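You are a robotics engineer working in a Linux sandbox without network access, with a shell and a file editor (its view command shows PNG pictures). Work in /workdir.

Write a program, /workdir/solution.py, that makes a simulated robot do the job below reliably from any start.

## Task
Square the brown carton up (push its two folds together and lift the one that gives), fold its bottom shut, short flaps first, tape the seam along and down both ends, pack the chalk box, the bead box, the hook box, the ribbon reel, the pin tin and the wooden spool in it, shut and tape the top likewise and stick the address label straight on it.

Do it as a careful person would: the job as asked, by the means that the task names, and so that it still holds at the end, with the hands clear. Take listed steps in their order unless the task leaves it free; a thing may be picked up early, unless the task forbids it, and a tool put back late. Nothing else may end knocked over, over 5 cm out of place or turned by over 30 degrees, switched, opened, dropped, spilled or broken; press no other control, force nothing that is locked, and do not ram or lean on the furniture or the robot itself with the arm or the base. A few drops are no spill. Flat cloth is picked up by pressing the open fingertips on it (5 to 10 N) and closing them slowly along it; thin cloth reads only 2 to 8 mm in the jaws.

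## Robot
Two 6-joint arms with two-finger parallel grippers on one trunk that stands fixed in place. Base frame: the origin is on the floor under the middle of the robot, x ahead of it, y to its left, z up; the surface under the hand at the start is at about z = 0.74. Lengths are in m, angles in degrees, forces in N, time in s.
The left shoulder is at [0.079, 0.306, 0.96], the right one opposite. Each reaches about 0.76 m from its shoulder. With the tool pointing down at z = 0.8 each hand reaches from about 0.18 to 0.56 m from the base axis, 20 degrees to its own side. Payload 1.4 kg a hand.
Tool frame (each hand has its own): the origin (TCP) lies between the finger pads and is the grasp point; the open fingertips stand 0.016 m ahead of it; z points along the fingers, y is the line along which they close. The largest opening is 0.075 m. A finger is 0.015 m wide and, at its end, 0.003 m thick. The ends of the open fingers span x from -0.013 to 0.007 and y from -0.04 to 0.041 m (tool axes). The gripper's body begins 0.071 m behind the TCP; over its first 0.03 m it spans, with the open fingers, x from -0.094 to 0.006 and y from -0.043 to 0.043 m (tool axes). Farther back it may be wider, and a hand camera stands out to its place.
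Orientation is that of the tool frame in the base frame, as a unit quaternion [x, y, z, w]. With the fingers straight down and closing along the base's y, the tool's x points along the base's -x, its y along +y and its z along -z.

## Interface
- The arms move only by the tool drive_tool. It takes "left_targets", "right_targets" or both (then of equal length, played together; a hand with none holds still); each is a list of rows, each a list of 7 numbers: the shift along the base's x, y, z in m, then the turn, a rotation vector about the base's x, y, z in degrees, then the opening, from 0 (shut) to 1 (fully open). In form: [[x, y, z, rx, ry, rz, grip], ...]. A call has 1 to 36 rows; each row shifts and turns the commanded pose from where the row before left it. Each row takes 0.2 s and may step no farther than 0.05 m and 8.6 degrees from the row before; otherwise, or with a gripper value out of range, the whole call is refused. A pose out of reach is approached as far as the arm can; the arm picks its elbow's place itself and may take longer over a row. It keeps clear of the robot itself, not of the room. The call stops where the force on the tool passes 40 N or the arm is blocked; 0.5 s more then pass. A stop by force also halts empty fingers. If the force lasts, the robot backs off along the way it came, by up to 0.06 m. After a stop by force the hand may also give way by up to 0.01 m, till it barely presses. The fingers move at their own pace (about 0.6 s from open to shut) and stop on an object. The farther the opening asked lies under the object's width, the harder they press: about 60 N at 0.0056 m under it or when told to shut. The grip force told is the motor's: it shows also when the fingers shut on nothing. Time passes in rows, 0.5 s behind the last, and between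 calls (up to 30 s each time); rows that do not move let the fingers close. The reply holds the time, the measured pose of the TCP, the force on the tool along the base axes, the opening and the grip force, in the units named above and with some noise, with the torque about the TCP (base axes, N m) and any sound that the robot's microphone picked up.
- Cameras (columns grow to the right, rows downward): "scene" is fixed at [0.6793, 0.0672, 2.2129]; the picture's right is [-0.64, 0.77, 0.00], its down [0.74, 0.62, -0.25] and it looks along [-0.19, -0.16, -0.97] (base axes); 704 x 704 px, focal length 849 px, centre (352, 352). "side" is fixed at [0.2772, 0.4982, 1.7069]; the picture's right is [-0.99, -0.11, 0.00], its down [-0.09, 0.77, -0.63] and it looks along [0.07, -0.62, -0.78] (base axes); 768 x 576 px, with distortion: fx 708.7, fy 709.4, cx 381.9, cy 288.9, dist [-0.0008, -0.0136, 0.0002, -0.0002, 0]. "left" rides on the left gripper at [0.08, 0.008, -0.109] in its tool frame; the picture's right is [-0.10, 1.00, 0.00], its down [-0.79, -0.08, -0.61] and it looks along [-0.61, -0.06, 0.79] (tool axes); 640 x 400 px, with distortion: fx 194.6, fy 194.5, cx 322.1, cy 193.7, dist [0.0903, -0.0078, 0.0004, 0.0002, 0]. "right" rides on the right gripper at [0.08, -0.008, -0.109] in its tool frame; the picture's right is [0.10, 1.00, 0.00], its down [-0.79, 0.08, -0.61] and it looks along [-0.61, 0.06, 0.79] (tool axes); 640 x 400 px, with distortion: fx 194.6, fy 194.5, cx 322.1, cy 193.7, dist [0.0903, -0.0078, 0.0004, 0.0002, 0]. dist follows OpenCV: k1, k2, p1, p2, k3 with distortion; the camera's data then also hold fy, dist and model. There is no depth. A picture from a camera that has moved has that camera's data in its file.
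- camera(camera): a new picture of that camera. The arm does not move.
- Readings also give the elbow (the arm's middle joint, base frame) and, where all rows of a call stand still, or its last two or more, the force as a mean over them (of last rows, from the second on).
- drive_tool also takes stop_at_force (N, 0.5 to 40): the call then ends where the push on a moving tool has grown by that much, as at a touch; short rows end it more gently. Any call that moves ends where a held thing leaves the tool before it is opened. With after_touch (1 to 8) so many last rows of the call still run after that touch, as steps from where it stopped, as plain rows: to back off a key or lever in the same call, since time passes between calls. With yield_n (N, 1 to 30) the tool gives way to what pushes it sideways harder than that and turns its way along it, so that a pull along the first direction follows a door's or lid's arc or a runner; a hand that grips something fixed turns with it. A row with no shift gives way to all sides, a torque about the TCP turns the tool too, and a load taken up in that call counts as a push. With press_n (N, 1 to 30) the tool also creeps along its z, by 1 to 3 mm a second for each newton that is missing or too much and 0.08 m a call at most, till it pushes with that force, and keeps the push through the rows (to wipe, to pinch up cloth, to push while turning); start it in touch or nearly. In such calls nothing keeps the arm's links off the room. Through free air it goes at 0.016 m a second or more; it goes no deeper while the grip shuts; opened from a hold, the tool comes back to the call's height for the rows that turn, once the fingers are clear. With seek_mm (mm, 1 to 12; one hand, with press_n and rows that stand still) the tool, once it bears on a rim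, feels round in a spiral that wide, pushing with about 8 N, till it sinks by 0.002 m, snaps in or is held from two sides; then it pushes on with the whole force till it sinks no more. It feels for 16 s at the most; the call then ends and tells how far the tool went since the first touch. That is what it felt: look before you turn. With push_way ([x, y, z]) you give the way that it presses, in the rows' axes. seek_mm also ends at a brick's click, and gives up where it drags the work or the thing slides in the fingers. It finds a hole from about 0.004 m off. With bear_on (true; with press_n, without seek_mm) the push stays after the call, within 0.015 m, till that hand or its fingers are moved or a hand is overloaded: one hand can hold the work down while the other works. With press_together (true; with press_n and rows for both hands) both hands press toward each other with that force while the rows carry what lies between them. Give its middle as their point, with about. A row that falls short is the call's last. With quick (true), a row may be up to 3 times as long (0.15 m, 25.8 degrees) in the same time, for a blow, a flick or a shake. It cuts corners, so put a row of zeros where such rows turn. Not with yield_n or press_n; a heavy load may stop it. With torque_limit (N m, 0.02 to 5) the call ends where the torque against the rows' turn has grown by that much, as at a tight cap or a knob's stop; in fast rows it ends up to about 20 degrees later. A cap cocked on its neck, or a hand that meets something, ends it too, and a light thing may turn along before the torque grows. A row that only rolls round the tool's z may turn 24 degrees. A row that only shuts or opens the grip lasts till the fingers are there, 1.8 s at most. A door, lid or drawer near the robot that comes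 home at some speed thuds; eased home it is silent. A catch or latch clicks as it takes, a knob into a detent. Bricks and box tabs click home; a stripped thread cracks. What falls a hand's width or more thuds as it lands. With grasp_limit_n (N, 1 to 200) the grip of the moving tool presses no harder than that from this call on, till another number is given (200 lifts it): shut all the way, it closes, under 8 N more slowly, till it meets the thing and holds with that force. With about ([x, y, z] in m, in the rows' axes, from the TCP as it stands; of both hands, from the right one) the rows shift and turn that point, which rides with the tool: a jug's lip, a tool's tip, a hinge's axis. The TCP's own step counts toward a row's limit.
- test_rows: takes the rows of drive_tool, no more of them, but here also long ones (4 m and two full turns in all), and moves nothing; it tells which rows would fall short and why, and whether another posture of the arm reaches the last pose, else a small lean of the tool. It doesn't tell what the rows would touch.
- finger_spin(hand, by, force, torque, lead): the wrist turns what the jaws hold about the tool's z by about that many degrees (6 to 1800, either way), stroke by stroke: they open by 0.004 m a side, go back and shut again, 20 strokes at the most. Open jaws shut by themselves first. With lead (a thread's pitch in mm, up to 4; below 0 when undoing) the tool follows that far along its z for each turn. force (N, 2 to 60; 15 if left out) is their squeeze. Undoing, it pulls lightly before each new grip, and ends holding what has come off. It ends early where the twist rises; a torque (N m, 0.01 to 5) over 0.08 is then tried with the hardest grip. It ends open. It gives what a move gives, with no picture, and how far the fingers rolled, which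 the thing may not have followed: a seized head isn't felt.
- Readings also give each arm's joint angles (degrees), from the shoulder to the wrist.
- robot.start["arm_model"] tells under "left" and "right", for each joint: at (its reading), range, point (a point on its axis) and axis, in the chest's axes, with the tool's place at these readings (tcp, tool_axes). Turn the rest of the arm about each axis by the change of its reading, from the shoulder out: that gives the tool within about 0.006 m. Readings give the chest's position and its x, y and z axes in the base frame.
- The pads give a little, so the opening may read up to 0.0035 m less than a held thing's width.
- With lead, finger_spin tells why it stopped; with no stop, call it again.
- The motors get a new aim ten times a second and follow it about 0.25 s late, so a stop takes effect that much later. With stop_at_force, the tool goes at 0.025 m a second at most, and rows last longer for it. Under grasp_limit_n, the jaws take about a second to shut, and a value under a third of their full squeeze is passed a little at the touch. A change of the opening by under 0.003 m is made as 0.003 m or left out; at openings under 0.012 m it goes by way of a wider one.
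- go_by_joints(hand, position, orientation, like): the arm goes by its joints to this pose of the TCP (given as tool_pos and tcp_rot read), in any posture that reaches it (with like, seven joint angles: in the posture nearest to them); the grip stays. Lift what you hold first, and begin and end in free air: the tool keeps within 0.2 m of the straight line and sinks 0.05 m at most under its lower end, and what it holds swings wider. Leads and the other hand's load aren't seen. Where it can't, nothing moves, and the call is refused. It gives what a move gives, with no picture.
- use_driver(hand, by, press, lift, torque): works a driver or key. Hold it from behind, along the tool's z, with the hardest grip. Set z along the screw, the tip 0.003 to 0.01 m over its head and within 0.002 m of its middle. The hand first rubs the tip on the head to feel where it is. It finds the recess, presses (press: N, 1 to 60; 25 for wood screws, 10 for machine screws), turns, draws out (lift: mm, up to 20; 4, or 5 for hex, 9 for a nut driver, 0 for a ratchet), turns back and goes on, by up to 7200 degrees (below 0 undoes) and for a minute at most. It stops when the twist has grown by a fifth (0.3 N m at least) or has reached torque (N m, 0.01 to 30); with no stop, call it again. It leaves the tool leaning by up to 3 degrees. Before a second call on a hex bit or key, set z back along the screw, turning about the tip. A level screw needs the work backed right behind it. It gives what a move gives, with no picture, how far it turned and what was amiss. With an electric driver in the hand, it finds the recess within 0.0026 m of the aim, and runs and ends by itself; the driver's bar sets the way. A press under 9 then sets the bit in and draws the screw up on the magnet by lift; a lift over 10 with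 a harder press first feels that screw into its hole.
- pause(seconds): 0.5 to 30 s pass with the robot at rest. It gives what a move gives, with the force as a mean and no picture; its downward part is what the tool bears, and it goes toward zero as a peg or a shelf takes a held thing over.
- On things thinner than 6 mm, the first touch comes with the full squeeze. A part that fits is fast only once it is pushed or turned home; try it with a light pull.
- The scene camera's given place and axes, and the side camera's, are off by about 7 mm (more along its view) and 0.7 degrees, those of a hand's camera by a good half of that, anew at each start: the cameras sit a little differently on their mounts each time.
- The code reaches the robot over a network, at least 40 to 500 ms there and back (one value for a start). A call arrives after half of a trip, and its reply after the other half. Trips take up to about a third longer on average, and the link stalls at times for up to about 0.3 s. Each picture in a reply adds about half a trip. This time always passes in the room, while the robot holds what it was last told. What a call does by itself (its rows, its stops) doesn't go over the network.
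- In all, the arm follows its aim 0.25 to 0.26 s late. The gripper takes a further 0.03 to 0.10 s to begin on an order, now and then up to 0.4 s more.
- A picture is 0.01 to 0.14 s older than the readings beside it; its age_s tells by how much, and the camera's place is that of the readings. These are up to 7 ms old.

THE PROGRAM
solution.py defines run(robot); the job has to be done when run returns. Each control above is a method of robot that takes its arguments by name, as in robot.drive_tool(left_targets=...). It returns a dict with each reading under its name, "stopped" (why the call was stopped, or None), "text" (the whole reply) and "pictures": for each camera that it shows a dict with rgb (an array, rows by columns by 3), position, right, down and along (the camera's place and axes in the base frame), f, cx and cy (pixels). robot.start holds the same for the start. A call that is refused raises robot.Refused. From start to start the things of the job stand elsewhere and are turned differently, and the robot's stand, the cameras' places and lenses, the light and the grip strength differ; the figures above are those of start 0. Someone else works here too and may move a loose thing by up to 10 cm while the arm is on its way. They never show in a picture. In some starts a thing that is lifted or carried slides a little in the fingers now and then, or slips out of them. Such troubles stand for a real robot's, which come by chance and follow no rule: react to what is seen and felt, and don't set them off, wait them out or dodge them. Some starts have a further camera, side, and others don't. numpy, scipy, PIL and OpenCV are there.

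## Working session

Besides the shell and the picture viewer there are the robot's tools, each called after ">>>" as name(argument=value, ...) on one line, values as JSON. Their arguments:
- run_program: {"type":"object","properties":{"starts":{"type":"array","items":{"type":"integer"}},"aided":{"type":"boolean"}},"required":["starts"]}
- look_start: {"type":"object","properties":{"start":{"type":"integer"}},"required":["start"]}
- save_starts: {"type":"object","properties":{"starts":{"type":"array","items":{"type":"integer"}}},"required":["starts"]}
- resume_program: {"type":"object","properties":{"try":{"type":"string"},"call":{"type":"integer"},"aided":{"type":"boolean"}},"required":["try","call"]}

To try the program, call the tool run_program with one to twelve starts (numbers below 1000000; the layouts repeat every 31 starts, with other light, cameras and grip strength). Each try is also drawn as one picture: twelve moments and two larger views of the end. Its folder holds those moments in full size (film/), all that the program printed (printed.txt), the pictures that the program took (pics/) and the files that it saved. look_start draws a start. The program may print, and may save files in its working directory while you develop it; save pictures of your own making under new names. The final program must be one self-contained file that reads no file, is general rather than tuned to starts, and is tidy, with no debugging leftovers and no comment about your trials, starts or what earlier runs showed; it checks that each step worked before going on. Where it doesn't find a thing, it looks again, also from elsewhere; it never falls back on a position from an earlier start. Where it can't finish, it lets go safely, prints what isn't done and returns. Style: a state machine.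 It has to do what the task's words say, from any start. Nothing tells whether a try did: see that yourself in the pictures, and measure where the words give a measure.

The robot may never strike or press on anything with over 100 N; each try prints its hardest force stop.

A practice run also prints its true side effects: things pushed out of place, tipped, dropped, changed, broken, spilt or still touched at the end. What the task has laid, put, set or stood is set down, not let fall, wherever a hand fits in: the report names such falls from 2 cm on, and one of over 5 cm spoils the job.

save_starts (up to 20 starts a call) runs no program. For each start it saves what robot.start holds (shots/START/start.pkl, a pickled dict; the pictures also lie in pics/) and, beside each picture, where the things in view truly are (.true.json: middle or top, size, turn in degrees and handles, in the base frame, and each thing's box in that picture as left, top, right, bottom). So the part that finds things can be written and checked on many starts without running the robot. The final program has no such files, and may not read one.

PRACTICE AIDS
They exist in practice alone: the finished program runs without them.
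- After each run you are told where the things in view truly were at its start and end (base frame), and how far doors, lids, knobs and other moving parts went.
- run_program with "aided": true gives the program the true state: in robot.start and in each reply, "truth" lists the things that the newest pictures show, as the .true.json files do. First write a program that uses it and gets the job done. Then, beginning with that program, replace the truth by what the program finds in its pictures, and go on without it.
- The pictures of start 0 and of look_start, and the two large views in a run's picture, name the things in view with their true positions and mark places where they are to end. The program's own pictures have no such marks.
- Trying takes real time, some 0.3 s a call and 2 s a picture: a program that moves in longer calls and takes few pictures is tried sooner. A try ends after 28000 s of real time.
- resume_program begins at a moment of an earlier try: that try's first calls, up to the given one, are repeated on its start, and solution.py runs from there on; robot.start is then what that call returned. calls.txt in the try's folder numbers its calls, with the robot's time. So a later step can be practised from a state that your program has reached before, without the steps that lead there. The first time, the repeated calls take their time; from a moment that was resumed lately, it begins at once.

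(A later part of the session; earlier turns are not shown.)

```bash
cd /workdir; cat src/job2.py src/job3.py
```

```text
from job1 import *


# ---------------------------------------------------------------- handling the carton

CLAMP_FORCE = 6.0


def required(plan, what):
    margin, option = plan
    if margin < 0.5:
        raise Trouble('there is no room to ' + what)
    return option


class Folder(Bench):
    """The moves that shift, open, turn and fold the carton."""

    def touch(self, hand, T, level=TABLE):
        """Feels for a level under a pose. Returns by how much it seems to lie too high, and the hand's lag in free air."""
        self.arms.line(hand, shifted(T, (level + 0.01 - apply(T, TIP)[2]) * UP), step=0.012)
        self.arms.shift(hand, -0.002 * UP)
        trail = self.arms.lag(hand)
        error = self.arms.feel(hand, -0.002 * UP, trail) - level
        TRACE('table', hand, error, trail)
        if abs(error) > 0.011:
            raise Trouble('something is in the way of the fingers')
        return error, trail

    def clamped(self, points, plans, force, down=0.0):
        """The commands under which the two fingertips push toward each other at the points."""
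        way = force * unit(points['right'] - points['left'])
        return {h: loaded(h, clamping(points, h, plans[h]), [(SIDE[h] * way - down * UP, points[h])]) for h in HANDS}

    def slide_flat(self, goal):
        arms, C = self.arms, self.carton
        plans, depth = required(plan_slide(C, goal, self.room.blocks()), 'slide the carton')
        errors = dict.fromkeys(HANDS, 0.0)

        def points(C, out, up):
            return {h: vec(*p[:2], TABLE + errors[h] + up) for h, p in folds(C, depth, out).items()}

        self.go_both(self.clamped(points(C, 0.011, 0.06), plans, 0), 0)
        C = self.unmoved(loose(0.004, 1))
        for h in HANDS:
            errors[h], _ = self.touch(h, clamping(points(C, 0.011, 0), h, plans[h]))
            arms.shift(h, 0.004 * UP)
        arms.both(*[self.clamped(points(C, out, 0.0005), plans, *push) for out, push in ((0.011, [0]), (0.002, [0]), (0.002, (2.5, 1.5)))], step=0.004)
        way = [C.but(blend(C.T, goal.T, s)) for s in (0.25, 0.5, 0.75, 1)]
        arms.both(*[self.clamped(points(c, 0.002, 0.0005), plans, 2.5, 1.5) for c in way], step=0.007)
        self.carton = goal
        arms.both(*[self.clamped(points(goal, 0.011, up), plans, 0) for up in (0.003, 0.07)], step=0.01)

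    def unmoved(self, spread):
        """Checks with all cameras that the carton is still where the hands have come for it."""
        was = self.carton
        d, a = gap(was.T, self.locate(spread, (), HANDS).T)
        if d > 0.012 or a > 5:
            raise Trouble('the carton has been moved')
        return self.carton

    def pin_lower_layer(self, pin):
        """Sets the left fingertips on the strip of the lower layer that shows under the upper one; returns their pose."""
        arms, height = self.arms, 0.0022
        error, trail = self.touch('left', shifted(pin_pose(self.carton, *pin), 0.018 * self.carton.w))
        for beyond in (0.003, 0.004, 0.005, 0.003, 0.006):
            C = self.carton
            before = shifted(pin_pose(C, *pin), 0.011 * C.w + (error + height) * UP)
            arms.line('left', shifted(before, 0.007 * C.w + 0.003 * UP), before, step=0.003)
            arms.settle('left', before, 0.0008)
            arms.shift('left', -(0.011 + beyond) * C.w, step=0.003)
            rise = arms.feel('left', -0.002 * UP - 0.0005 * C.w, trail) - TABLE - error
            TRACE('rise', rise)
            if abs(rise - BOARD) < 0.0018:
                return arms.pose('left')
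            height += math.copysign(0.0012, BOARD - rise)
            arms.shift('left', 0.009 * UP)
            self.locate(loose(0.004, 1.5), (), HANDS)
        raise Trouble('the finger missed the lower layer')

    def open_up(self):
        arms = self.arms
        pin, lifter = required(plan_squaring(self.carton, self.room.blocks()), 'square the carton')
        self.go_both({'left': shifted(pin_pose(self.carton, *pin), 0.018 * self.carton.w + 0.05 * UP),
                      'right': shifted(fold_pose(self.carton, *lifter, 0), 0.018 * self.carton.e + 0.05 * UP)}, 0)
        C = self.unmoved(loose(0.004, 1))
        low = (self.touch('right', shifted(fold_pose(C, *lifter, 0), 0.018 * C.e))[0] - 0.0065) * UP
        arms.line('right', shifted(fold_pose(C, *lifter, 2), low + 0.018 * C.e))
        T = self.pin_lower_layer(pin)
        arms.line('left', loaded('left', T, [(-15 * UP, apply(T, TIP))]), step=0.004)
        C = self.locate(loose(0.004, 1.5), (), HANDS)

        def swing(angles, step):
            arms.line('right', *[shifted(fold_pose(C, *lifter, a), low - 0.009 * C.e * ramp(-a, -90, -30)) for a in angles], step=step)

        swing(range(2, 43, 8), 0.004)
        self.carton = C.but(skew=42)
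        if abs(self.locate(loose(0.004, 1.5, 8), (), HANDS).skew - 42) > 15:
            raise Trouble('the fold did not give')
        C = self.carton
        swing([*range(48, 135, 8), 134, *range(126, 69, -8)], 0.012)
        self.carton = C.but(skew=84)
        arms.shift('right', 0.03 * C.e + 0.03 * UP)
        arms.line('left', T, shifted(T, 0.025 * C.w + 0.012 * UP), step=0.008)

    def pinch(self, hand, force):
        self.arms.grip(hand, 0, grasp_limit_n=force)
        if not 0.0008 < self.arms.width(hand) < 0.008:
            raise Trouble('the fingers missed the flap')

    def let_go(self, hand, opening=0.03, back=0.045):
        self.arms.grip(hand, opening)
        self.arms.line(hand, backed(self.arms.cmd[hand], back))

    def raise_up(self, goal):
        """Takes the carton by its far flap and stands it at the goal, squared."""
        arms, C = self.arms, self.carton
        goal = before_shearing(goal)
        option = required(plan_raising(C, goal, self.room.blocks()), 'stand the carton up')
        TRACE('raise', option)
        self.go('right', backed(raising(C, goal, *option)[0][1], 0.04), 0.036)
        steps = raising(self.unmoved(loose(0.004, 1.5, 2, 1, 2)), goal, *option)
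        path = [T for _, T in steps]
        arms.line('right', *path[:2], step=0.01)
        arms.line('right', path[2], step=0.01, opening=0.022)
        self.pinch('right', 30)
        arms.line('right', *path[3:], step=0.012)
        leaning = steps[-1][0]
        self.carton = leaning.but(skew=90 if C.sealed else 78)
        self.carton = self.carton.but(shifted(leaning.T, leaning.hinge('F')[0] - self.carton.hinge('F')[0]))
        for _ in range(0 if C.sealed else 4):
            C = self.locate(loose(0.008, 3, 8, 1, 3, 2), ['left'], ['right'])
            if abs(C.skew - 90) < 2:
                break
            shear = -(WIDTH * C.g @ C.e + math.copysign(0.002, C.g @ C.e)) * heading(C.yaw)
            T = on_far_flap(leaning, 74, option[1])
            leaning = leaning.but(shifted(leaning.T, shear))
            arms.line('right', shifted(T, -0.008 * C.f), shifted(T, shear - 0.008 * C.f), on_far_flap(leaning, 79, option[1]), step=0.008)
            self.carton = C.but(skew=90)
        arms.line('right', set_down(leaning, option[1]), step=0.005, opening=0.0125 * C.sealed)
        self.carton = upright(self.carton.middle + 0.015 * leaning.f, self.carton.yaw, C.sealed, **C.flaps)
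        self.let_go('right', back=0.036)

    def clamp_ends(self, place, plans):
        """Takes the standing carton between two fingertips. Returns the commands for holding it elsewhere."""
        def at(C, lift, force=CLAMP_FORCE, out=0.0):
            return self.clamped(ends(C, place, out, lift), plans, force)

        self.go_both(at(self.carton, 0, 0, 0.02), 0)
        C = self.unmoved(loose(0.004, 1.5, 1))
        self.arms.both(at(C, 0, 0), at(C, 0), step=0.005)
        return at

    def carry(self, goal):
        """Shifts the carton to the goal when its upper end is shut."""
        plans = required(plan_carry(self.carton, goal, self.room.blocks()), 'shift the carton')
        TRACE('carry', plans)
        at, C = self.clamp_ends(HANDLE, plans), self.carton
        self.arms.both(*[at(C.but(blend(C.T, goal.T, s)), 0.004) for s in (0, 0.25, 0.5, 0.75, 1)], step=0.006)
        C = self.carton = C.but(goal.T)
        self.arms.both(at(C, 0), at(C, 0, 0), at(C, 0.01, 0, 0.02), step=0.008)

    def swing_over(self):
        """Lifts the carton by two points off its middle, so that it swings onto its side, and lays it down."""
        plans = required(plan_swing(self.carton, self.room.blocks(), self.slippery), 'turn the carton over')
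        TRACE('swing', plans)
        at, C = self.clamp_ends(PIVOT, plans), self.carton
        self.arms.both(at(C, 0.028), step=0.005)
        leaning = C.but(about(near_foot(C) + (WIDTH + 2 * BOARD) * C.f, turn(C.e, -12)) @ C.T)
        if self.locate(loose(0.004, 1.5, tilt=2), (), HANDS, [C, leaning]).f[2] > -0.08:
            self.slippery += plans.values()
            self.arms.both(at(C, 0.028, 0, 0.02), step=0.008)
            raise Trouble('the fingertips slide on the carton')
        nearer = C.but(shifted(C.T, -0.045 * C.f))
        self.carton = turned_over(C)
        self.arms.both(at(C, SWING_HEIGHT), at(C, 0.06), at(nearer, 0.043), step=0.005)
        PEEK(self)
        self.arms.both(at(nearer, 0.043, 0), at(nearer, 0.05, 0, 0.025), step=0.008)

    def bend(self, k, angle, goal=None):
        """Pinches a flap, draws the carton by it to the goal, if any, and bends it on its crease.

        The hand bears down on an empty carton, which would else tip over rather than bend."""
        arms, C = self.arms, self.carton
        hold = required(plan_bend(C, k, angle, self.room.blocks(), goal), 'bend a flap')
        hand = hold[0]
        TRACE('bend', k, hold)
        self.go(hand, backed(bent(C, k, flap_hold(C, k, *hold), C.flaps[k]), 0.045), 0.035)
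        C = self.unmoved(loose(0.004, 1.5, 1.5, 3, 3))
        arms.line(hand, bent(C, k, flap_hold(C, k, *hold), C.flaps[k]), step=0.012)
        self.pinch(hand, 40 if k in 'LR' else 60)
        lift = 0.005 if k in 'LR' else 0.002
        arms.shift(hand, lift * UP)
        C = C.but(goal.T) if goal else C
        foot = C.hinge(k)[0] + WIDTH * C.hinge(k)[1] - SIDE[hand] * 0.06 * C.e

        def arc(a, b, lift, force=0.0):
            poses = [shifted(bent(C, k, flap_hold(C, k, *hold), x), lift * UP) for x in np.linspace(a, b, int(abs(b - a) / 6) + 2)]
            return [loaded(hand, T, [(-force * UP, foot)]) for T in poses]

        trial = min(angle, C.flaps[k] + 24)
        arms.line(hand, *arc(C.flaps[k], trial, lift), step=0.008)
        TRACE('trial', twist(arms.pose(hand) @ inv(arms.cmd[hand]), arms.cmd[hand][:3, 3]), arms.force(hand))
        if arms.pose(hand)[2, 3] - arms.cmd[hand][2, 3] > 0.016:
            arms.line(hand, *arc(trial, C.flaps[k], 0), step=0.008)
            self.carton = C
            raise Trouble('a flap jams')
        arms.line(hand, *arc(trial, angle, lift, 3.5 * (angle > 60 and not C.sealed)), step=0.008)
        PEEK(self)
        arms.line(hand, *arc(angle, 0.53 * angle, 0), step=0.008)
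        self.carton = C.but(**{k: 0.48 * angle})
        self.let_go(hand, 0.028)

    def press_short_flaps(self):
        """Presses both short flaps down into the carton, each against the other."""
        arms, C = self.arms, self.carton
        plans = required(plan_press(C, self.room.blocks()), 'press the short flaps')
        TRACE('press', plans)

        def poses(angles, force, up=0.0):
            spots = {h: pressing(C, h, plans[h], a) for h, a in zip(HANDS, angles)}
            return {h: loaded(h, shifted(T, up * UP), [(force * push, point)]) for h, (T, point, push) in spots.items()}

        self.go_both(poses([C.flaps[k] - 22 for k in 'LR'], 0), 0)
        C = self.unmoved(loose(0.004, 1.5, 1.5, 4, 2))
        start = vec(C.flaps['L'], C.flaps['R'])
        arms.both(poses(start - 5, 0), *[poses(a, 3.5) for a in np.linspace(start + 5, (PRESS, PRESS), 14)], step=0.007)
        arms.both(*[poses((a, a), 3.5) for a in (112, 96, 80)], poses((65, 65), 0), poses((55, 55), 0, 0.06), step=0.012)
        self.carton = C.but(L=69, R=69)

    def squeeze(self, k):
        """Overbends a short flap that is nearly down by squeezing it toward its wall."""
        arms = self.arms
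        option = required(plan_squeeze(self.carton, k, self.room.blocks()), 'crease a short flap')
        hand = option[0]
        TRACE('squeeze', k, option)
        self.go(hand, astride(self.carton, k, option, 0.05, -0.05), 0.07)
        C = self.unmoved(loose(0.004, 1.5, 1.5, 4, 2))
        above = astride(C, k, option, 0.05, -0.036)
        arms.line(hand, above, grasp_limit_n=45)
        arms.settle(hand, above)
        arms.shift(hand, -0.046 * UP, step=0.008)
        miss = arms.tip(hand) - apply(astride(C, k, option, 0.05, 0.01), TIP)
        TRACE('down', miss @ C.T[:3, :3], arms.force(hand))
        if miss[2] > 0.007 or np.linalg.norm(miss) > 0.014:
            arms.line(hand, above, step=0.01)
            raise Trouble('the fingers do not get astride the wall')
        arms.line(hand, astride(C, k, option, 0.052, DEPTH), step=0.008, opening=0.062)
        for opening in (0.046, 0.034, 0.022, 0.013):
            arms.play({hand: [astride(C, k, option, opening, DEPTH)] * 2}, {hand: opening})
        PEEK(self, hand)
        arms.line(hand, astride(C, k, option, 0.048, 0.02), step=0.012, opening=0.06)
        arms.line(hand, astride(C, k, option, 0.048, -0.05), step=0.01)
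        self.carton = C.but(**{k: 91})
from job2 import *


# ---------------------------------------------------------------- working with the tape gun

ROLL_FORCE, CLEAR = 6.5, END + ROLLER_RADIUS


class Taper(Folder):
    """The moves with the tape gun."""

    def lift_gun(self, hold):
        arms = self.arms
        seen = self.approach('right', 'tape gun', lambda seen: over_gun(lying_gun(seen.place, seen.yaw), hold), 0.055)
        T = lying_gun(seen.place, seen.yaw) @ hold
        arms.line('right', backed(T, 0.05), T, step=0.012)
        arms.grip('right', 0, grasp_limit_n=200)
        if not 0.014 < arms.width('right') < 0.026:
            raise Trouble('the fingers missed the handle of the tape gun')
        PEEK(self, 'right')
        self.gun_place = self.room.seen.pop('tape gun')
        self.hold, arms.load['right'] = hold, gun_load(hold)
        arms.weight['right'] = GUN_WEIGHT, apply(inv(hold), GUN_MIDDLE)
        arms.shift('right', 0.05 * UP, step=0.008)
        PEEK(self, 'right')

    def lay_gun(self, G):
        arms, T = self.arms, G @ self.hold
        self.go('right', shifted(T, 0.05 * UP), step=0.025)
        arms.line('right', shifted(T, 0.002 * UP), step=0.007)
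        PEEK(self, 'right')
        arms.weight['right'], arms.load['right'], self.hold = (0.0, TIP), NO_LOAD, None
        self.room.seen['tape gun'] = Sighting('tape gun', G[:3, 3] + 0.028 * UP, azimuth(G[:3, 0]))
        arms.line('right', T)
        self.let_go('right', 0.05, 0.08)

    def move_gun(self, goal):
        seen = self.room.seen['tape gun']
        self.lift_gun(required(plan_plain_hold([lying_gun(seen.place, seen.yaw), goal], self.around('tape gun')), 'take the tape gun'))
        self.lay_gun(goal)

    def roll(self, *spots, step=0.006):
        """Takes the roller through spots: along the seam, above the top, the gun's slope, and its push along and down."""
        C, path = self.carton, []
        for along, up, slope, push, down in spots:
            G = working_gun(C, along, up, slope)
            pushes = [(push * C.e - down * UP, apply(G, ROLLER))]
            path.append(loaded('right', G @ self.hold, pushes))
        heard = len(self.arms.sounds)  # dev
        self.arms.line('right', *path, step=step)
        G = self.arms.pose('right', pushes) @ inv(self.hold)  # dev
        TRACE('roll', vec(*spots[-1]), (apply(G, ROLLER) - C.top) @ C.T[:3, :3], round(math.degrees(math.atan2(-G[2, 0], G[:3, 0] @ C.e))), self.arms.sounds[heard:])

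    def strips(self):
        """For each strip of tape since this was last asked, how often it was heard coming off the roll."""
        heard, self.arms.sounds = ''.join(self.arms.sounds), []
        return [part.count('rip') for part in heard.split('snap')]

    def hold_down(self, T, point, force):
        """Lowers the left hand to T and presses down there with a point of it."""
        self.arms.line('left', T, loaded('left', T, [(-force * UP, apply(T, point))]), step=0.007)
        TRACE('hold', apply(self.arms.pose('left', [(-force * UP, apply(T, point))]), point) - apply(T, point), self.arms.force('left'))

    def tape_seam(self):
        arms, C, blocks = self.arms, self.carton, self.room.blocks()
        paddle = required(plan_paddle(C, blocks), 'hold the flaps down')
        self.go('right', working_gun(C, 0.155, -0.055, 88) @ self.hold, step=0.025)
        arms.travel('left', shifted(paddle_pose(C, paddle), 0.085 * UP), self.around(), 0)
        C = self.unmoved(loose(0.004, 1.5, 1, 3, 4))
        self.hold_down(paddle_pose(C, paddle), PALM_SIDE, 22)
        self.carton = C.but(L=90, R=90, N=88, F=88)
        C = self.locate(loose(0.006, 2, 1, 0, 4), (), ['left'])
        if min(C.flaps.values()) < 80:
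            raise Trouble('the long flaps do not go down')
        self.strips()
        self.roll((CLEAR, -0.046, 88, 0, 0), (CLEAR, -0.046, 88, -ROLL_FORCE, 0))
        for up in (-0.036, -0.024, -0.008):
            self.roll((CLEAR, up, 88, -ROLL_FORCE, -1))
        first = self.strips()
        self.roll((CLEAR, -0.004, 88, -1, -1), (CLEAR, 0.012, 88, 0, -1), (0.112, 0.02, 88, 0, 0), (0.098, 0.016, 88, 0, 0))
        for along, push in ((0.096, 0), (0.05, -1)):
            self.roll((along, 0.014, 88, push, ROLL_FORCE))
        begun = self.strips()
        PEEK(self, 'left')
        steady = steady_pose(C, required(plan_steady(C, blocks), 'hold the carton'))
        arms.line('left', paddle_pose(C, paddle), shifted(paddle_pose(C, paddle), 0.04 * UP), step=0.01)
        if first[-1] < 2 or len(begun) > 1 or not begun[0]:
            raise Trouble('the tape has not taken hold')
        arms.travel('left', shifted(steady, 0.035 * UP), self.around())
        self.hold_down(shifted(steady, 0.004 * UP), TIP, 16)
        for along, slope in ((0, 78), (-0.04, 60), (-0.075, 52), (-0.104, 46)):
            self.roll((along, 0.014, slope, -1, ROLL_FORCE))
        top = self.strips()
        PEEK(self)
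        self.roll((-0.106, 0.014, 45, -1, 0), (-CLEAR - 0.004, 0.012, 40, -1, 0), (-CLEAR - 0.004, -0.012, 38, 0, 1))
        for up in (-0.012, -0.022, -0.032, -0.042):
            self.roll((-CLEAR, up, 38, ROLL_FORCE, 1))
        last = self.strips()
        PEEK(self, 'left')
        self.roll((-CLEAR, -0.042, 38, 1, 1), (-CLEAR, -0.054, 42, 1, 1))
        for slope in range(46, 75, 4):
            if len(last) == 1 and 'snap' not in arms.sounds:
                self.roll((-CLEAR, -0.054, slope, 2, 1))
        self.roll((-0.15, -0.05, 60, 0, 0), (-0.16, 0.05, 65, 0, 0), step=0.012)
        self.roll((-0.02, 0.08, 70, 0, 0), step=0.02)
        arms.line('left', steady, shifted(steady, 0.045 * UP), step=0.01)
        TRACE('rips', first, begun, top, last)
        if len(top) > 1 or top[0] < 4 or last[0] < 2:
            raise Trouble('the tape does not run along the whole seam and down both ends')
```

```bash
cd /workdir; cat src/job4.py src/job5.py src/motion.py src/eyes.py
```

```text
from job3 import *


# ---------------------------------------------------------------- handling the items

ITEM_FORCE, OVER_RIM = 15, 0.2


class Packer(Taper):
    """The moves that take an item, put it elsewhere on the table or set it into the carton."""

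    def lift_item(self, name, take):
        arms, kind, (hand, yaw, _) = self.arms, self.room.seen[name].kind, take
        opening = min(OPEN, gape(kind, yaw))
        TRACE('lift', kind, take)
        T = taking(self.approach(hand, name, lambda seen: over_item(taking(seen, take)), opening), take)
        arms.line(hand, blend(over_item(T), T, 0.45), step=0.012)
        arms.settle(hand, arms.cmd[hand])
        arms.shift(hand, 0.55 * (T - over_item(T))[:3, 3], step=0.008)
        arms.grip(hand, 0, grasp_limit_n=ITEM_FORCE)
        TRACE('width', arms.width(hand), (arms.pose(hand) - T)[:3, 3])
        if not girth(kind, yaw) - 0.006 < arms.width(hand) < opening - 0.004:
            arms.grip(hand, opening)
            arms.line(hand, over_item(T), step=0.012)
            raise Trouble('the fingers missed the ' + name)
        del self.room.seen[name]
        self.held, arms.load[hand] = (name, kind, take), np.array([[0, 0, 0.004, STENCILS[name].radius]])
        arms.line(hand, shifted(T, 0.015 * UP), over_item(T), step=0.012)

    def still_held(self):
        _, kind, (hand, yaw, _) = self.held
        return self.arms.width(hand) > girth(kind, yaw) - 0.009

    def release(self, hand, by):
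        if not self.still_held():
            raise Trouble('the %s has left the fingers' % self.held[0])
        self.held, self.arms.load[hand] = None, NO_LOAD
        self.arms.play({hand: [self.arms.cmd[hand]]}, {hand: min(OPEN, self.arms.width(hand) + by)})

    def put_item(self, spot, T):
        (name, _, (hand, *_)), arms = self.held, self.arms
        self.go(hand, shifted(T, 0.05 * UP), step=0.028)
        arms.line(hand, shifted(T, 0.015 * UP), step=0.012)
        arms.play({hand: between(arms.cmd[hand], T, 0.004)}, stop_at_force=8)
        self.release(hand, 0.018)
        self.room.seen[name] = Sighting(spot.kind, vec(*spot.place[:2], TABLE + SIZES[spot.kind][2]), spot.yaw)
        arms.line(hand, over_item(T), step=0.015)

    def put_back(self):
        """Puts a held item on any free spot."""
        self.put_item(*required(plan_put(*self.held[1:], None, self.room, self.around()), 'put an item down'))

    def set_inside(self, way_in):
        (name, _, (hand, *_)), arms, slot = self.held, self.arms, way_in[0]
        above = shifted(in_slot(self.carton, name, *way_in), (OVER_RIM - slot[2]) * UP)
        self.go(hand, above, step=0.028, via=shifted(arms.cmd[hand], (above - arms.cmd[hand])[2, 3] * UP))
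        T = in_slot(self.unmoved(loose(0.005, 2)), name, *way_in)
        arms.line(hand, *[shifted(T, (up - slot[2]) * UP) for up in (OVER_RIM, 0.12)], step=0.012)
        arms.settle(hand, arms.cmd[hand])
        down = shifted(arms.cmd[hand], (slot[2] - 0.121) * UP)
        for aside in (0, 0.006, -0.006, 0):
            goal = shifted(down, aside * (column(slot) or -1) * self.carton.e)
            arms.line(hand, shifted(goal, (arms.cmd[hand][2, 3] + 0.006 - goal[2, 3]) * UP), step=0.005)
            arms.play({hand: between(arms.cmd[hand], goal, 0.005)}, stop_at_force=8)
            TRACE('inside', way_in, (arms.pose(hand) - T)[:3, 3] @ self.carton.T[:3, :3], arms.force(hand))
            PEEK(self, hand)
            short = arms.pose(hand)[2, 3] - T[2, 3]
            if short + 0.0003 * abs(way_in[-1]) < 0.0178 or not self.still_held():
                break
        else:
            if short > 0.019 and short + slot[2] + ITEMS[name][2] > headroom(abs(slot[0]) + STENCILS[name].radius):
                if short < 0.06:
                    self.bumps.append(standing(slot, 0, (0.02, 0.02, short + slot[2])))
                arms.shift(hand, (above - arms.cmd[hand])[2, 3] * UP, step=0.012)
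                raise Trouble('the hand does not get into the carton')
        self.release(hand, 0.012)
        self.packed[name] = slot_blocks(name, slot + max(short - 0.005, 0) * UP)
        arms.shift(hand, (above - arms.cmd[hand])[2, 3] * UP, step=0.012)

    def seek(self, name):
        """Looks for an item that has left the fingers: on the table and, if it left them near it, in the carton."""
        C, place, sightings = self.carton, self.room.seen[name].place, []
        away = distances(vec(*place[:2], C.middle[2])[None], [C.solid()])[0] if C.sealed and C.w[2] > 0.5 else 1.0
        taken = [Block(shifted(b.T, 0.05 * b.T[:3, 2]), b.half + (0.1, 0.1, 0.055)) for b in C.blocks()[1::3]]
        taken += [standing(C.middle + rz(C.yaw) @ blocks[0].T[:3, 3], 0, (0.03, 0.03, 0.1)) for blocks in self.packed.values()]
        self.park()
        for view in itertools.chain(self.views_into_carton() if away < 0.07 else (), self.views_of(place, 0.3)):
            seen = self.sight(view, name, *self.region(name))
            sightings.append((seen.score, False, seen))
            if away < 0.07:
                seen = self.sight(view, name, C.middle, 0.12, 0, 180, vacancy(taken, C.blocks()), floor=FLOOR)
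                sightings.append((seen.score + 0.1 * (away < -0.02), True, seen))
            score, inside, seen = max(sightings, key=lambda s: s[0])
            TRACE('seek', away, [(round(s[0], 2), s[2].kind[len(name):]) for s in sightings[-2:]])
            if score > 0.75:
                break
        if score < 0.53:
            raise Trouble('the %s was not found' % name)
        self.room.seen[name] = seen
        if inside:
            self.packed[name] = item_blocks(seen.kind, (seen.place - C.middle) @ C.T[:3, :3], seen.yaw - C.yaw)
            del self.room.seen[name]

    def views_into_carton(self):
        C = self.carton
        yield self.eyes.look('scene')
        for along in (0.03, -0.03):
            poses = [looking(vec(*C.middle[:2], FLOOR) + along * C.e, C.yaw + az, 85, 0.36, roll) for az, roll in variants((90, 60, 120), (0, 45, -45, 90, -90))]
            margin, T = best(poses, lambda T: [comfort({'right': T}, OPEN, self.around())])
            if margin > 2:
                self.go('right', T, OPEN)
                yield self.eyes.look('right')
        self.park()
from job4 import *


# ---------------------------------------------------------------- handling the label

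class Labeller(Packer):
    """The moves that peel the label off its feeder and stick it on."""

    def peel(self):
        arms = self.arms
        hold = label_hold(*required(plan_label(self.room.seen['label'], self.carton, self.room.blocks('label')), 'take the label'))
        self.park(['right'])
        T = on_feeder(self.approach('left', 'label', lambda seen: over_label(on_feeder(seen) @ hold), 0.035)) @ hold
        ahead = unit(T[:3, 2] * (1, 1, 0))
        arms.line('left', shifted(T, -0.035 * ahead), step=0.012)
        arms.settle('left', arms.cmd['left'])
        arms.shift('left', 0.035 * ahead, step=0.008)
        arms.grip('left', 0, grasp_limit_n=60)
        PEEK(self, 'left')
        self.label, arms.load['left'] = hold, np.array([[*apply(inv(hold), (0.01, 0, -0.025)), 0.045]])
        self.room.seen['feeder'] = self.room.seen.pop('label')
        for _ in range(4):
            arms.shift('left', 0.0175 * UP + 0.0035 * ahead, step=0.005)
            TRACE('peel', arms.force('left'), arms.width('left'), arms.sounds[-2:])
        arms.shift('left', 0.05 * UP)

    def views_of_label(self, place):
        yield self.eyes.look('scene', True)
        for skip in (0, 25, 50):
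            if self.eyes.watch('right', place, 0.08, self.around(), skip, distances=(0.24, 0.3)):
                yield self.eyes.look('right', True)

    def show_label(self):
        """Holds the label over the carton and returns the hand's pose on it as it is seen there."""
        C, sight = self.carton, self.eyes.scene_eye - self.carton.top
        L = frame(C.top + 0.046 * sight / sight[2] + 0.04 * UP + 0.008 * C.e, rz(C.yaw))
        self.park(['right'])
        self.go('left', L @ self.label, step=0.02)
        for view in self.views_of_label(L[:3, 3] - 0.035 * UP):
            score, slide = search_hanging(view, between_pads(L, self.label))
            TRACE('hanging', view.camera, score, slide[:2, 3], azimuth(slide[:3, 0]))
            if score > 0.62:
                return inv(slide) @ self.label if abs(azimuth(slide[:3, 0])) > 2.2 else shifted(self.label, -0.5 * slide[:3, 3])
        self.label, self.arms.load['left'] = None, NO_LOAD
        self.room.seen['label'] = self.room.seen.pop('feeder')
        raise Trouble('the label is not in the fingers')

    def lay_label(self):
        arms, hold = self.arms, self.show_label()
        C = self.unmoved(loose(0.005, 2))
        goal = label_place(C)
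        T = goal @ hold
        R = required(plan_dab(C, T, self.room.blocks()), 'press the label on')
        arms.travel('right', dab(goal, R, (0.06, 0), 0.06), self.around(), 0)
        arms.line('left', shifted(T, 0.08 * UP + 0.012 * C.e), shifted(T, 0.055 * UP + 0.012 * C.e), step=0.005)
        self.labelled = True
        arms.line('left', shifted(T, 0.005 * UP), step=0.005)
        self.touch('right', dab(goal, R, (0.025, 0)), C.top[2])
        PEEK(self, 'right')
        self.label, arms.load['left'] = None, NO_LOAD
        arms.grip('left', 0.012)
        arms.line('left', shifted(T, 0.008 * UP - 0.04 * C.e), shifted(T, 0.04 * UP - 0.07 * C.e), step=0.008)
        arms.line('right', dab(goal, R, (0.025, 0)), dab(goal, R, (0.025, 0), 0.05), step=0.012)

    def find_label(self):
        C = self.carton
        for view in self.views_of_label(label_place(C)[:3, 3]):
            seen = search(view, 'stuck label', label_place(C)[:3, 3], 0.05, C.yaw, 30, floor=C.top[2])
            TRACE('stuck', view.camera, seen.score, apply(inv(label_place(C)), seen.place), seen.yaw - C.yaw)
            if seen.score > 0.65:
                return seen.T
        raise Trouble('the label is not to be seen on the carton')

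    def dab_label(self):
        """Presses the label on all over. Returns by how much it is askew."""
        C = self.carton
        L, R = self.find_label(), required(plan_dab(C, None, self.room.blocks()), 'press the label on')
        spots = [(x, y) for x in (0.01, 0.03, 0.048, -0.01, -0.03, -0.048) for y in (0, -0.027, 0.027)]
        self.go('right', dab(L, R, spots[0], 0.04), 0)
        L = shifted(L, self.touch('right', dab(L, R, spots[0]), C.top[2])[0] * UP)
        for spot in spots:
            self.arms.line('right', *[dab(L, R, spot, *press) for press in ((0.008, 0), (0.003, 0), (0, 3), (0, 7), (0, 7))])
            TRACE('dab', self.arms.force('right'))
            self.arms.line('right', dab(L, R, spot, 0.002), dab(L, R, spot, 0.008))
        self.arms.shift('right', 0.04 * UP)
        return wrap(azimuth(L[:3, 0]) - C.yaw)
from plan import *


# ---------------------------------------------------------------- moving the arms

PARK = {'left': vec(25, -12, 95, 70, 0, 0), 'right': vec(5, -25, 85, 70, 0, 0)}
NO_LOAD = np.zeros((0, 4))


def between(A, B, step=0.03, turn_step=7.0):
    """Poses on the straight way from A to B, without A."""
    d, a = gap(A, B)
    n = max(1, math.ceil(max(d / step, a / turn_step) - 1e-6))
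    return [blend(A, B, (i + 1) / n) for i in range(n)]


def by_joints(hand, qa, qb, step=0.036, turn_step=7.5):
    """Poses on the way from one set of joint angles to another, without the first."""
    n = max(1, int(np.abs(qb - qa).max() / turn_step))
    while True:
        poses = [fk(hand, qa + (qb - qa) * i / n) for i in range(n + 1)]
        steps = np.array([gap(a, b) for a, b in zip(poses, poses[1:])]).max(axis=0)
        over = max(steps[0] / step, steps[1] / turn_step)
        if over <= 1:
            return poses[1:]
        n = max(n + 1, int(n * over))


class Arms:
    """Drives the two arms. Poses are true ones unless they are called read; cmd is what a hand was last told."""

    def __init__(self, robot):
        self.robot = robot
        self.last = robot.pause(seconds=0.5)
        self.sent = {h: self.read(h) for h in HANDS}
        self.opening = {h: min(OPEN, self.width(h)) for h in HANDS}
        self.load = dict.fromkeys(HANDS, NO_LOAD)
        self.weight = dict.fromkeys(HANDS, (0.0, TIP))
        self.sounds = []
        self.rng = np.random.default_rng(1)
        self.true_up({h: Truing(h) for h in HANDS})

    def true_up(self, truing):
        self.truing = truing
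        BASES.update({h: truing[h].base @ READ_BASES[h] for h in HANDS})
        OFFSETS.update({h: truing[h].offsets for h in HANDS})
        self.cmd = {h: truing[h].true(self.sent[h]) for h in HANDS}

    def read(self, hand):
        return frame(self.last[hand + '_tool_pos'], Rot.from_quat(self.last[hand + '_tcp_rot']).as_matrix())

    def bearing(self, hand, T):
        weight, point = self.weight[hand]
        return [(weight * UP, apply(T, point))]

    def pose(self, hand, pushes=()):
        T = self.truing[hand].true(self.read(hand))
        return loaded(hand, T, [*pushes, *self.bearing(hand, T)], -GIVE_UNREAD)

    def aim(self, hand, T):
        return self.truing[hand].read(loaded(hand, T, self.bearing(hand, T)))

    def tip(self, hand, pushes=()):
        return apply(self.pose(hand, pushes), TIP)

    def width(self, hand):
        return self.last[hand + '_grip_width']

    def force(self, hand):
        return np.array(self.last[hand + '_force'], float)

    def joints(self, hand):
        return reach(hand, self.pose(hand))

    def shape(self, hand):
        return np.vstack([hand_balls(max(self.opening[hand], self.width(hand))), self.load[hand]])

    def balls(self, hand):
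        return arm_balls(hand, self.joints(hand), self.shape(hand))

    def play(self, paths, openings=None, **options):
        """Runs through the poses of one or both hands. Returns why it stopped early, or None."""
        self.opening.update(openings or {})
        aims = [{h: self.sent[h] for h in paths}]
        for i in range(max(len(p) for p in paths.values())):
            was, goal = aims[-1], {h: self.aim(h, p[min(i, len(p) - 1)]) for h, p in paths.items()}
            n = int(np.max([vec(*gap(was[h], goal[h])) / (0.049, 8.5) for h in paths])) + 1
            aims += [{h: blend(was[h], goal[h], (k + 1) / n) for h in paths} for k in range(n)]
        for i in range(0, len(aims) - 1, 36):
            part = aims[i:i + 37]
            rows = {h + '_targets': [[*map(float, (b[h] - a[h])[:3, 3]), *map(float, rotvec(b[h][:3, :3] @ a[h][:3, :3].T)),
                                      float(np.clip(self.opening[h] / OPEN, 0, 1))] for a, b in zip(part, part[1:])]
                    for h in paths}
            self.last = self.robot.drive_tool(**rows, **options)
            lines = self.last['text'].split('\n')
            self.sounds += [s.strip() for line in lines if line.startswith('heard:') for s in line[6:].split(',')]
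            stop = self.last['stopped'] or next((line for line in lines if 'out of reach' in line), None)
            if stop:
                self.sent.update({h: self.read(h) for h in paths})
                self.cmd.update({h: self.pose(h) for h in paths})
                return stop
            self.sent.update(part[-1])
        self.cmd.update({h: p[-1] for h, p in paths.items()})
        return None

    def run(self, paths, openings=None, **options):
        stop = self.play(paths, openings, **options)
        if stop:
            raise Trouble(stop)

    def line(self, hand, *poses, step=0.02, opening=None, **options):
        path = [self.cmd[hand]]
        for T in poses:
            path += between(path[-1], T, step)
        self.run({hand: path[1:]}, None if opening is None else {hand: opening}, **options)

    def both(self, *pairs, step=0.02):
        """Moves the two hands together through pairs of poses."""
        paths = {h: [self.cmd[h]] for h in HANDS}
        for pair in pairs:
            n = max(len(between(paths[h][-1], pair[h], step)) for h in HANDS)
            for h in HANDS:
                paths[h] += [blend(paths[h][-1], pair[h], (i + 1) / n) for i in range(n)]
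        self.run({h: p[1:] for h, p in paths.items()})

    def shift(self, hand, d, **options):
        self.line(hand, shifted(self.cmd[hand], d), **options)

    def grip(self, hand, opening, **options):
        self.run({hand: [self.cmd[hand]]}, {hand: opening}, **options)

    def settle(self, hand, T, within=0.0015):
        """Makes up for the friction of the joints till the fingertips are where T has them."""
        for _ in range(2):
            miss = apply(T, TIP) - self.tip(hand)
            if np.abs(miss).max() > within:
                self.shift(hand, 0.7 * miss, step=0.004)

    def lag(self, hand):
        """How far the fingertips stand above where they were told to go."""
        return (self.tip(hand) - apply(self.cmd[hand], TIP))[2]

    def feel(self, hand, step, trail):
        """Lowers a hand step by step till it lags more than it does in free air. Returns the height of what it touches."""
        for _ in range(16):
            self.shift(hand, step)
            beyond = self.lag(hand) - trail
            TRACE('feel', hand, self.tip(hand)[2], beyond, self.force(hand))
            if beyond > 0.0032:
                return self.tip(hand)[2] + 0.2 * beyond
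        raise Trouble('the %s hand found nothing to touch' % hand)

    def route(self, hand, goal, blocks, via, berth=0.035):
        """Joint angles on a clear way to the goal, with a wide berth if that can be had."""
        start, shape, beside = self.joints(hand), self.shape(hand), self.balls(other(hand))

        def room(q):
            balls = arm_balls(hand, q, shape)
            return min(room_gap(balls, blocks), self_gap(balls), arms_gap(balls, beside) - 0.015, wrist_radius(q) - 0.07)

        ends = [(q, room(q)) for q in (start, goal)]
        weights = vec(1, 1, 0.8, 0.5, 0.4, 0.25)

        def far(a, b):
            return np.linalg.norm((a - b) * weights)

        def clear(a, b):
            n = int(far(a, b) / 2.0) + 1
            for i in sorted(range(1, n + 1), key=lambda k: -(k & -k)):
                q = a + (b - a) * i / n
                if room(q) < min([berth] + [min(g, berth) - 0.004 + 0.001 * far(q, e) for e, g in ends]):
                    return False
            return True

        if clear(start, goal):
            return [start, goal]
        if spare(hand, via) > 0 and clear(start, via) and clear(via, goal):
            return [start, via, goal]
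        low, high = Q_LOW + 8, Q_HIGH - 8
        low[2] = 48
        trees = [[(start, None)], [(goal, None)]]

        def trace(tree, i):
            return [] if i is None else trace(tree, tree[i][1]) + [tree[i][0]]

        for k in range(1000):
            tree, opposite = trees[k % 2], trees[1 - k % 2]
            i = self.rng.integers(len(tree)) if k > 60 else 0
            q = tree[i][0] + self.rng.normal(size=6) * vec(12, 10, 14, 16, 18, 25) * self.rng.uniform(0.3, 1.6)
            q = np.clip(q + vec(0, -9, -3, 0, 0, 0), low, high)
            if not clear(tree[i][0], q):
                continue
            tree.append((q, i))
            for j in np.argsort([far(q, node[0]) for node in opposite])[:2]:
                if clear(q, opposite[j][0]):
                    way = trace(tree, len(tree) - 1) + trace(opposite, j)[::-1]
                    way = way[::-1] if k % 2 else way
                    short = [way.pop(0)]
                    while way:
                        m = next((m for m in range(len(way) - 1, 0, -1) if clear(short[-1], way[m])), 0)
                        short.append(way[m])
                        way = way[m + 1:]
                    return short
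        if berth > 0.02:
            return self.route(hand, goal, blocks, via, 0.015)
        raise Trouble('no clear way for the %s arm' % hand)

    def travel(self, hand, T, blocks, opening=None, step=0.036, via=None):
        """Takes a hand to T through free air, by way of another pose if that helps."""
        if opening is not None:
            self.opening[hand] = opening
        way = self.route(hand, reach(hand, T), blocks, None if via is None else ik(hand, via))
        self.run({hand: [P for a, b in zip(way, way[1:]) for P in by_joints(hand, a, b, step, 7.5 * step / 0.036)]})

    def park(self, hand, blocks):
        if np.abs(self.joints(hand) - PARK[hand]).max() > 6:
            self.travel(hand, fk(hand, PARK[hand]), blocks)

    def withdraw(self, hand, blocks):
        """Takes a hand out of tight quarters, by short straight moves that gain the most room."""
        shape, beside = self.shape(hand), self.balls(other(hand))

        def crowding(T):
            q = ik(hand, T)
            if spare(hand, q) < -2:
                return math.inf
            balls = arm_balls(hand, q, shape)
            gaps = np.minimum(distances(balls[:, :3], blocks), balls[:, 2] - TABLE) - balls[:, 3]
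            return (np.maximum(0.02 - np.append(gaps, [self_gap(balls) - 0.01, arms_gap(balls, beside) - 0.02] * 3), 0) ** 2).sum()

        for _ in range(7):
            T = self.pose(hand)
            if crowding(T) < 1e-4:
                break
            ways = [UP, -T[:3, 2]] + [heading(az, dip) for az in range(0, 360, 45) for dip in (0, -45)]
            way = min(ways, key=lambda d: sum(crowding(shifted(T, s * d)) for s in (0.01, 0.02, 0.03, 0.04)) * (1 - 0.15 * d[2]))
            self.play({hand: between(T, shifted(T, 0.03 * way), 0.01)})
from motion import *


# ---------------------------------------------------------------- looking

EYE = vec(0.08, 0, -0.109)


def looking(target, az, dip, distance, roll):
    """A tool pose from which the hand's camera sees a point clear of the fingers."""
    R = pointing(az, dip, roll) @ ry(14)
    return frame(target - distance * heading(az, dip) - R @ EYE, R)


def vantages(hand, target, distances=(0.38, 0.32, 0.45)):
    """Poses for looking at a point, the handiest first."""
    az, s = azimuth(target - arm_base(hand)), SIDE[hand]
    options = variants((20, 45, 0, 70, -25), (45, 32, 60, 75), distances, (0, 45, -45, 90, -90))
    return (looking(target, az - s * swing, dip, distance, s * roll) for swing, dip, distance, roll in options)


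class Eyes:
    """Takes pictures and places them in the true frame."""

    def __init__(self, robot, arms):
        self.robot, self.arms = robot, arms
        self.mount, self.scene_move, self.scene_eye, self.doubt = {}, np.eye(4), None, 6.0

    def look(self, camera, at_load=False):
        view = View(self.robot.camera(camera=camera)['pictures'][camera])
        view.camera, view.given = camera, view.T
        view.reads = {h: self.arms.read(h) for h in HANDS}
        view.shapes = {h: hand_balls(self.arms.width(h)) if at_load else self.arms.shape(h) for h in HANDS}
        if camera in HANDS:
            self.mount.setdefault(camera, inv(view.reads[camera]) @ view.T)
            view.reads[camera] = view.T @ inv(self.mount[camera])
            view.shapes[camera] = hand_balls(self.arms.width(camera))[:-4]
        return self.place(view)

    def place(self, view):
        tools = {h: self.arms.truing[h].true(view.reads[h]) for h in HANDS}
        view.hidden = np.vstack([arm_balls(h, reach(h, tools[h]), view.shapes[h]) for h in HANDS])
        if view.camera in HANDS:
            view.tool = tools[view.camera]
            view.T = view.tool @ self.arms.truing[view.camera].mount @ self.mount[view.camera]
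            view.pivot, view.spread = view.tool[:3, 3], self.doubt * vec(0.003, 0.003, 0.003, 0.6, 0.6, 0.6)
        else:
            view.T = self.scene_move @ view.given
            view.pivot, view.spread = vec(0.45, -0.2, TABLE), vec(0.002, 0.002, 0.004, 0.3, 0.3, 0.25)
            self.scene_eye = view.T[:3, 3]
        return view

    def unblocked(self, hand, T, target, radius):
        """By how many millimetres an arm in this pose keeps out of the scene camera's view of a ball."""
        balls = arm_balls(hand, reach(hand, T), hand_balls(0))
        return 1000 * (np.linalg.norm(np.cross(balls[:, :3] - target, unit(self.scene_eye - target)), axis=1) - balls[:, 3] - radius).min()

    def watch(self, hand, target, radius, blocks, skip=0, **options):
        """Takes a hand to where both it and the scene camera see a ball; skip leaves out the handiest poses."""
        beside = self.arms.balls(other(hand))

        def margins(T):
            yield comfort({hand: T}, 0.03, blocks)
            balls = arm_balls(hand, reach(hand, T), hand_balls(0.03))
            yield 1000 * min(room_gap(balls, blocks) - 0.025, arms_gap(balls, beside) - 0.05)
            yield 12 + 0.05 * self.unblocked(hand, T, target, radius)

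        poses = (T for T in itertools.islice(vantages(hand, target, **options), skip, None) if spare(hand, ik(hand, T)) > 0)
        margin, T = best(poses, margins, 12)
        if margin < 2:
            return False
        d, a = gap(T, self.arms.cmd[hand])
        if d > 0.03 or a > 6:
            self.arms.travel(hand, T, blocks)
        return True


def roughly(view, C):
    """The carton moved and turned on the table to where the view is brownest."""
    grid = np.array([(x, y, 0) for x in (-0.9, 0, 0.9) for y in (-0.8, 0.8)])
    P = np.vstack([apply(b.T, grid * b.half) for b in C.blocks()])
    shifts = np.array([(x, y, 0) for x in np.arange(-12, 13) * 0.0125 for y in np.arange(-12, 13) * 0.0125])
    brown, found = view.brown(), []
    for yaw in range(-40, 41, 8):
        M = about(C.middle, rz(yaw))
        Q = apply(M, P) + shifts[:, None]
        score = np.where(view.shows(Q.reshape(-1, 3)).reshape(Q.shape[:2]), view.read(brown, view.pixels(Q)), 0.6).mean(axis=1)
        score -= 0.1 * np.linalg.norm(shifts, axis=1) + 0.0003 * abs(yaw)
        found.append((score.max(), shifted(M, shifts[score.argmax()])))
    return C.but(max(found, key=lambda f: f[0])[1] @ C.T)
```

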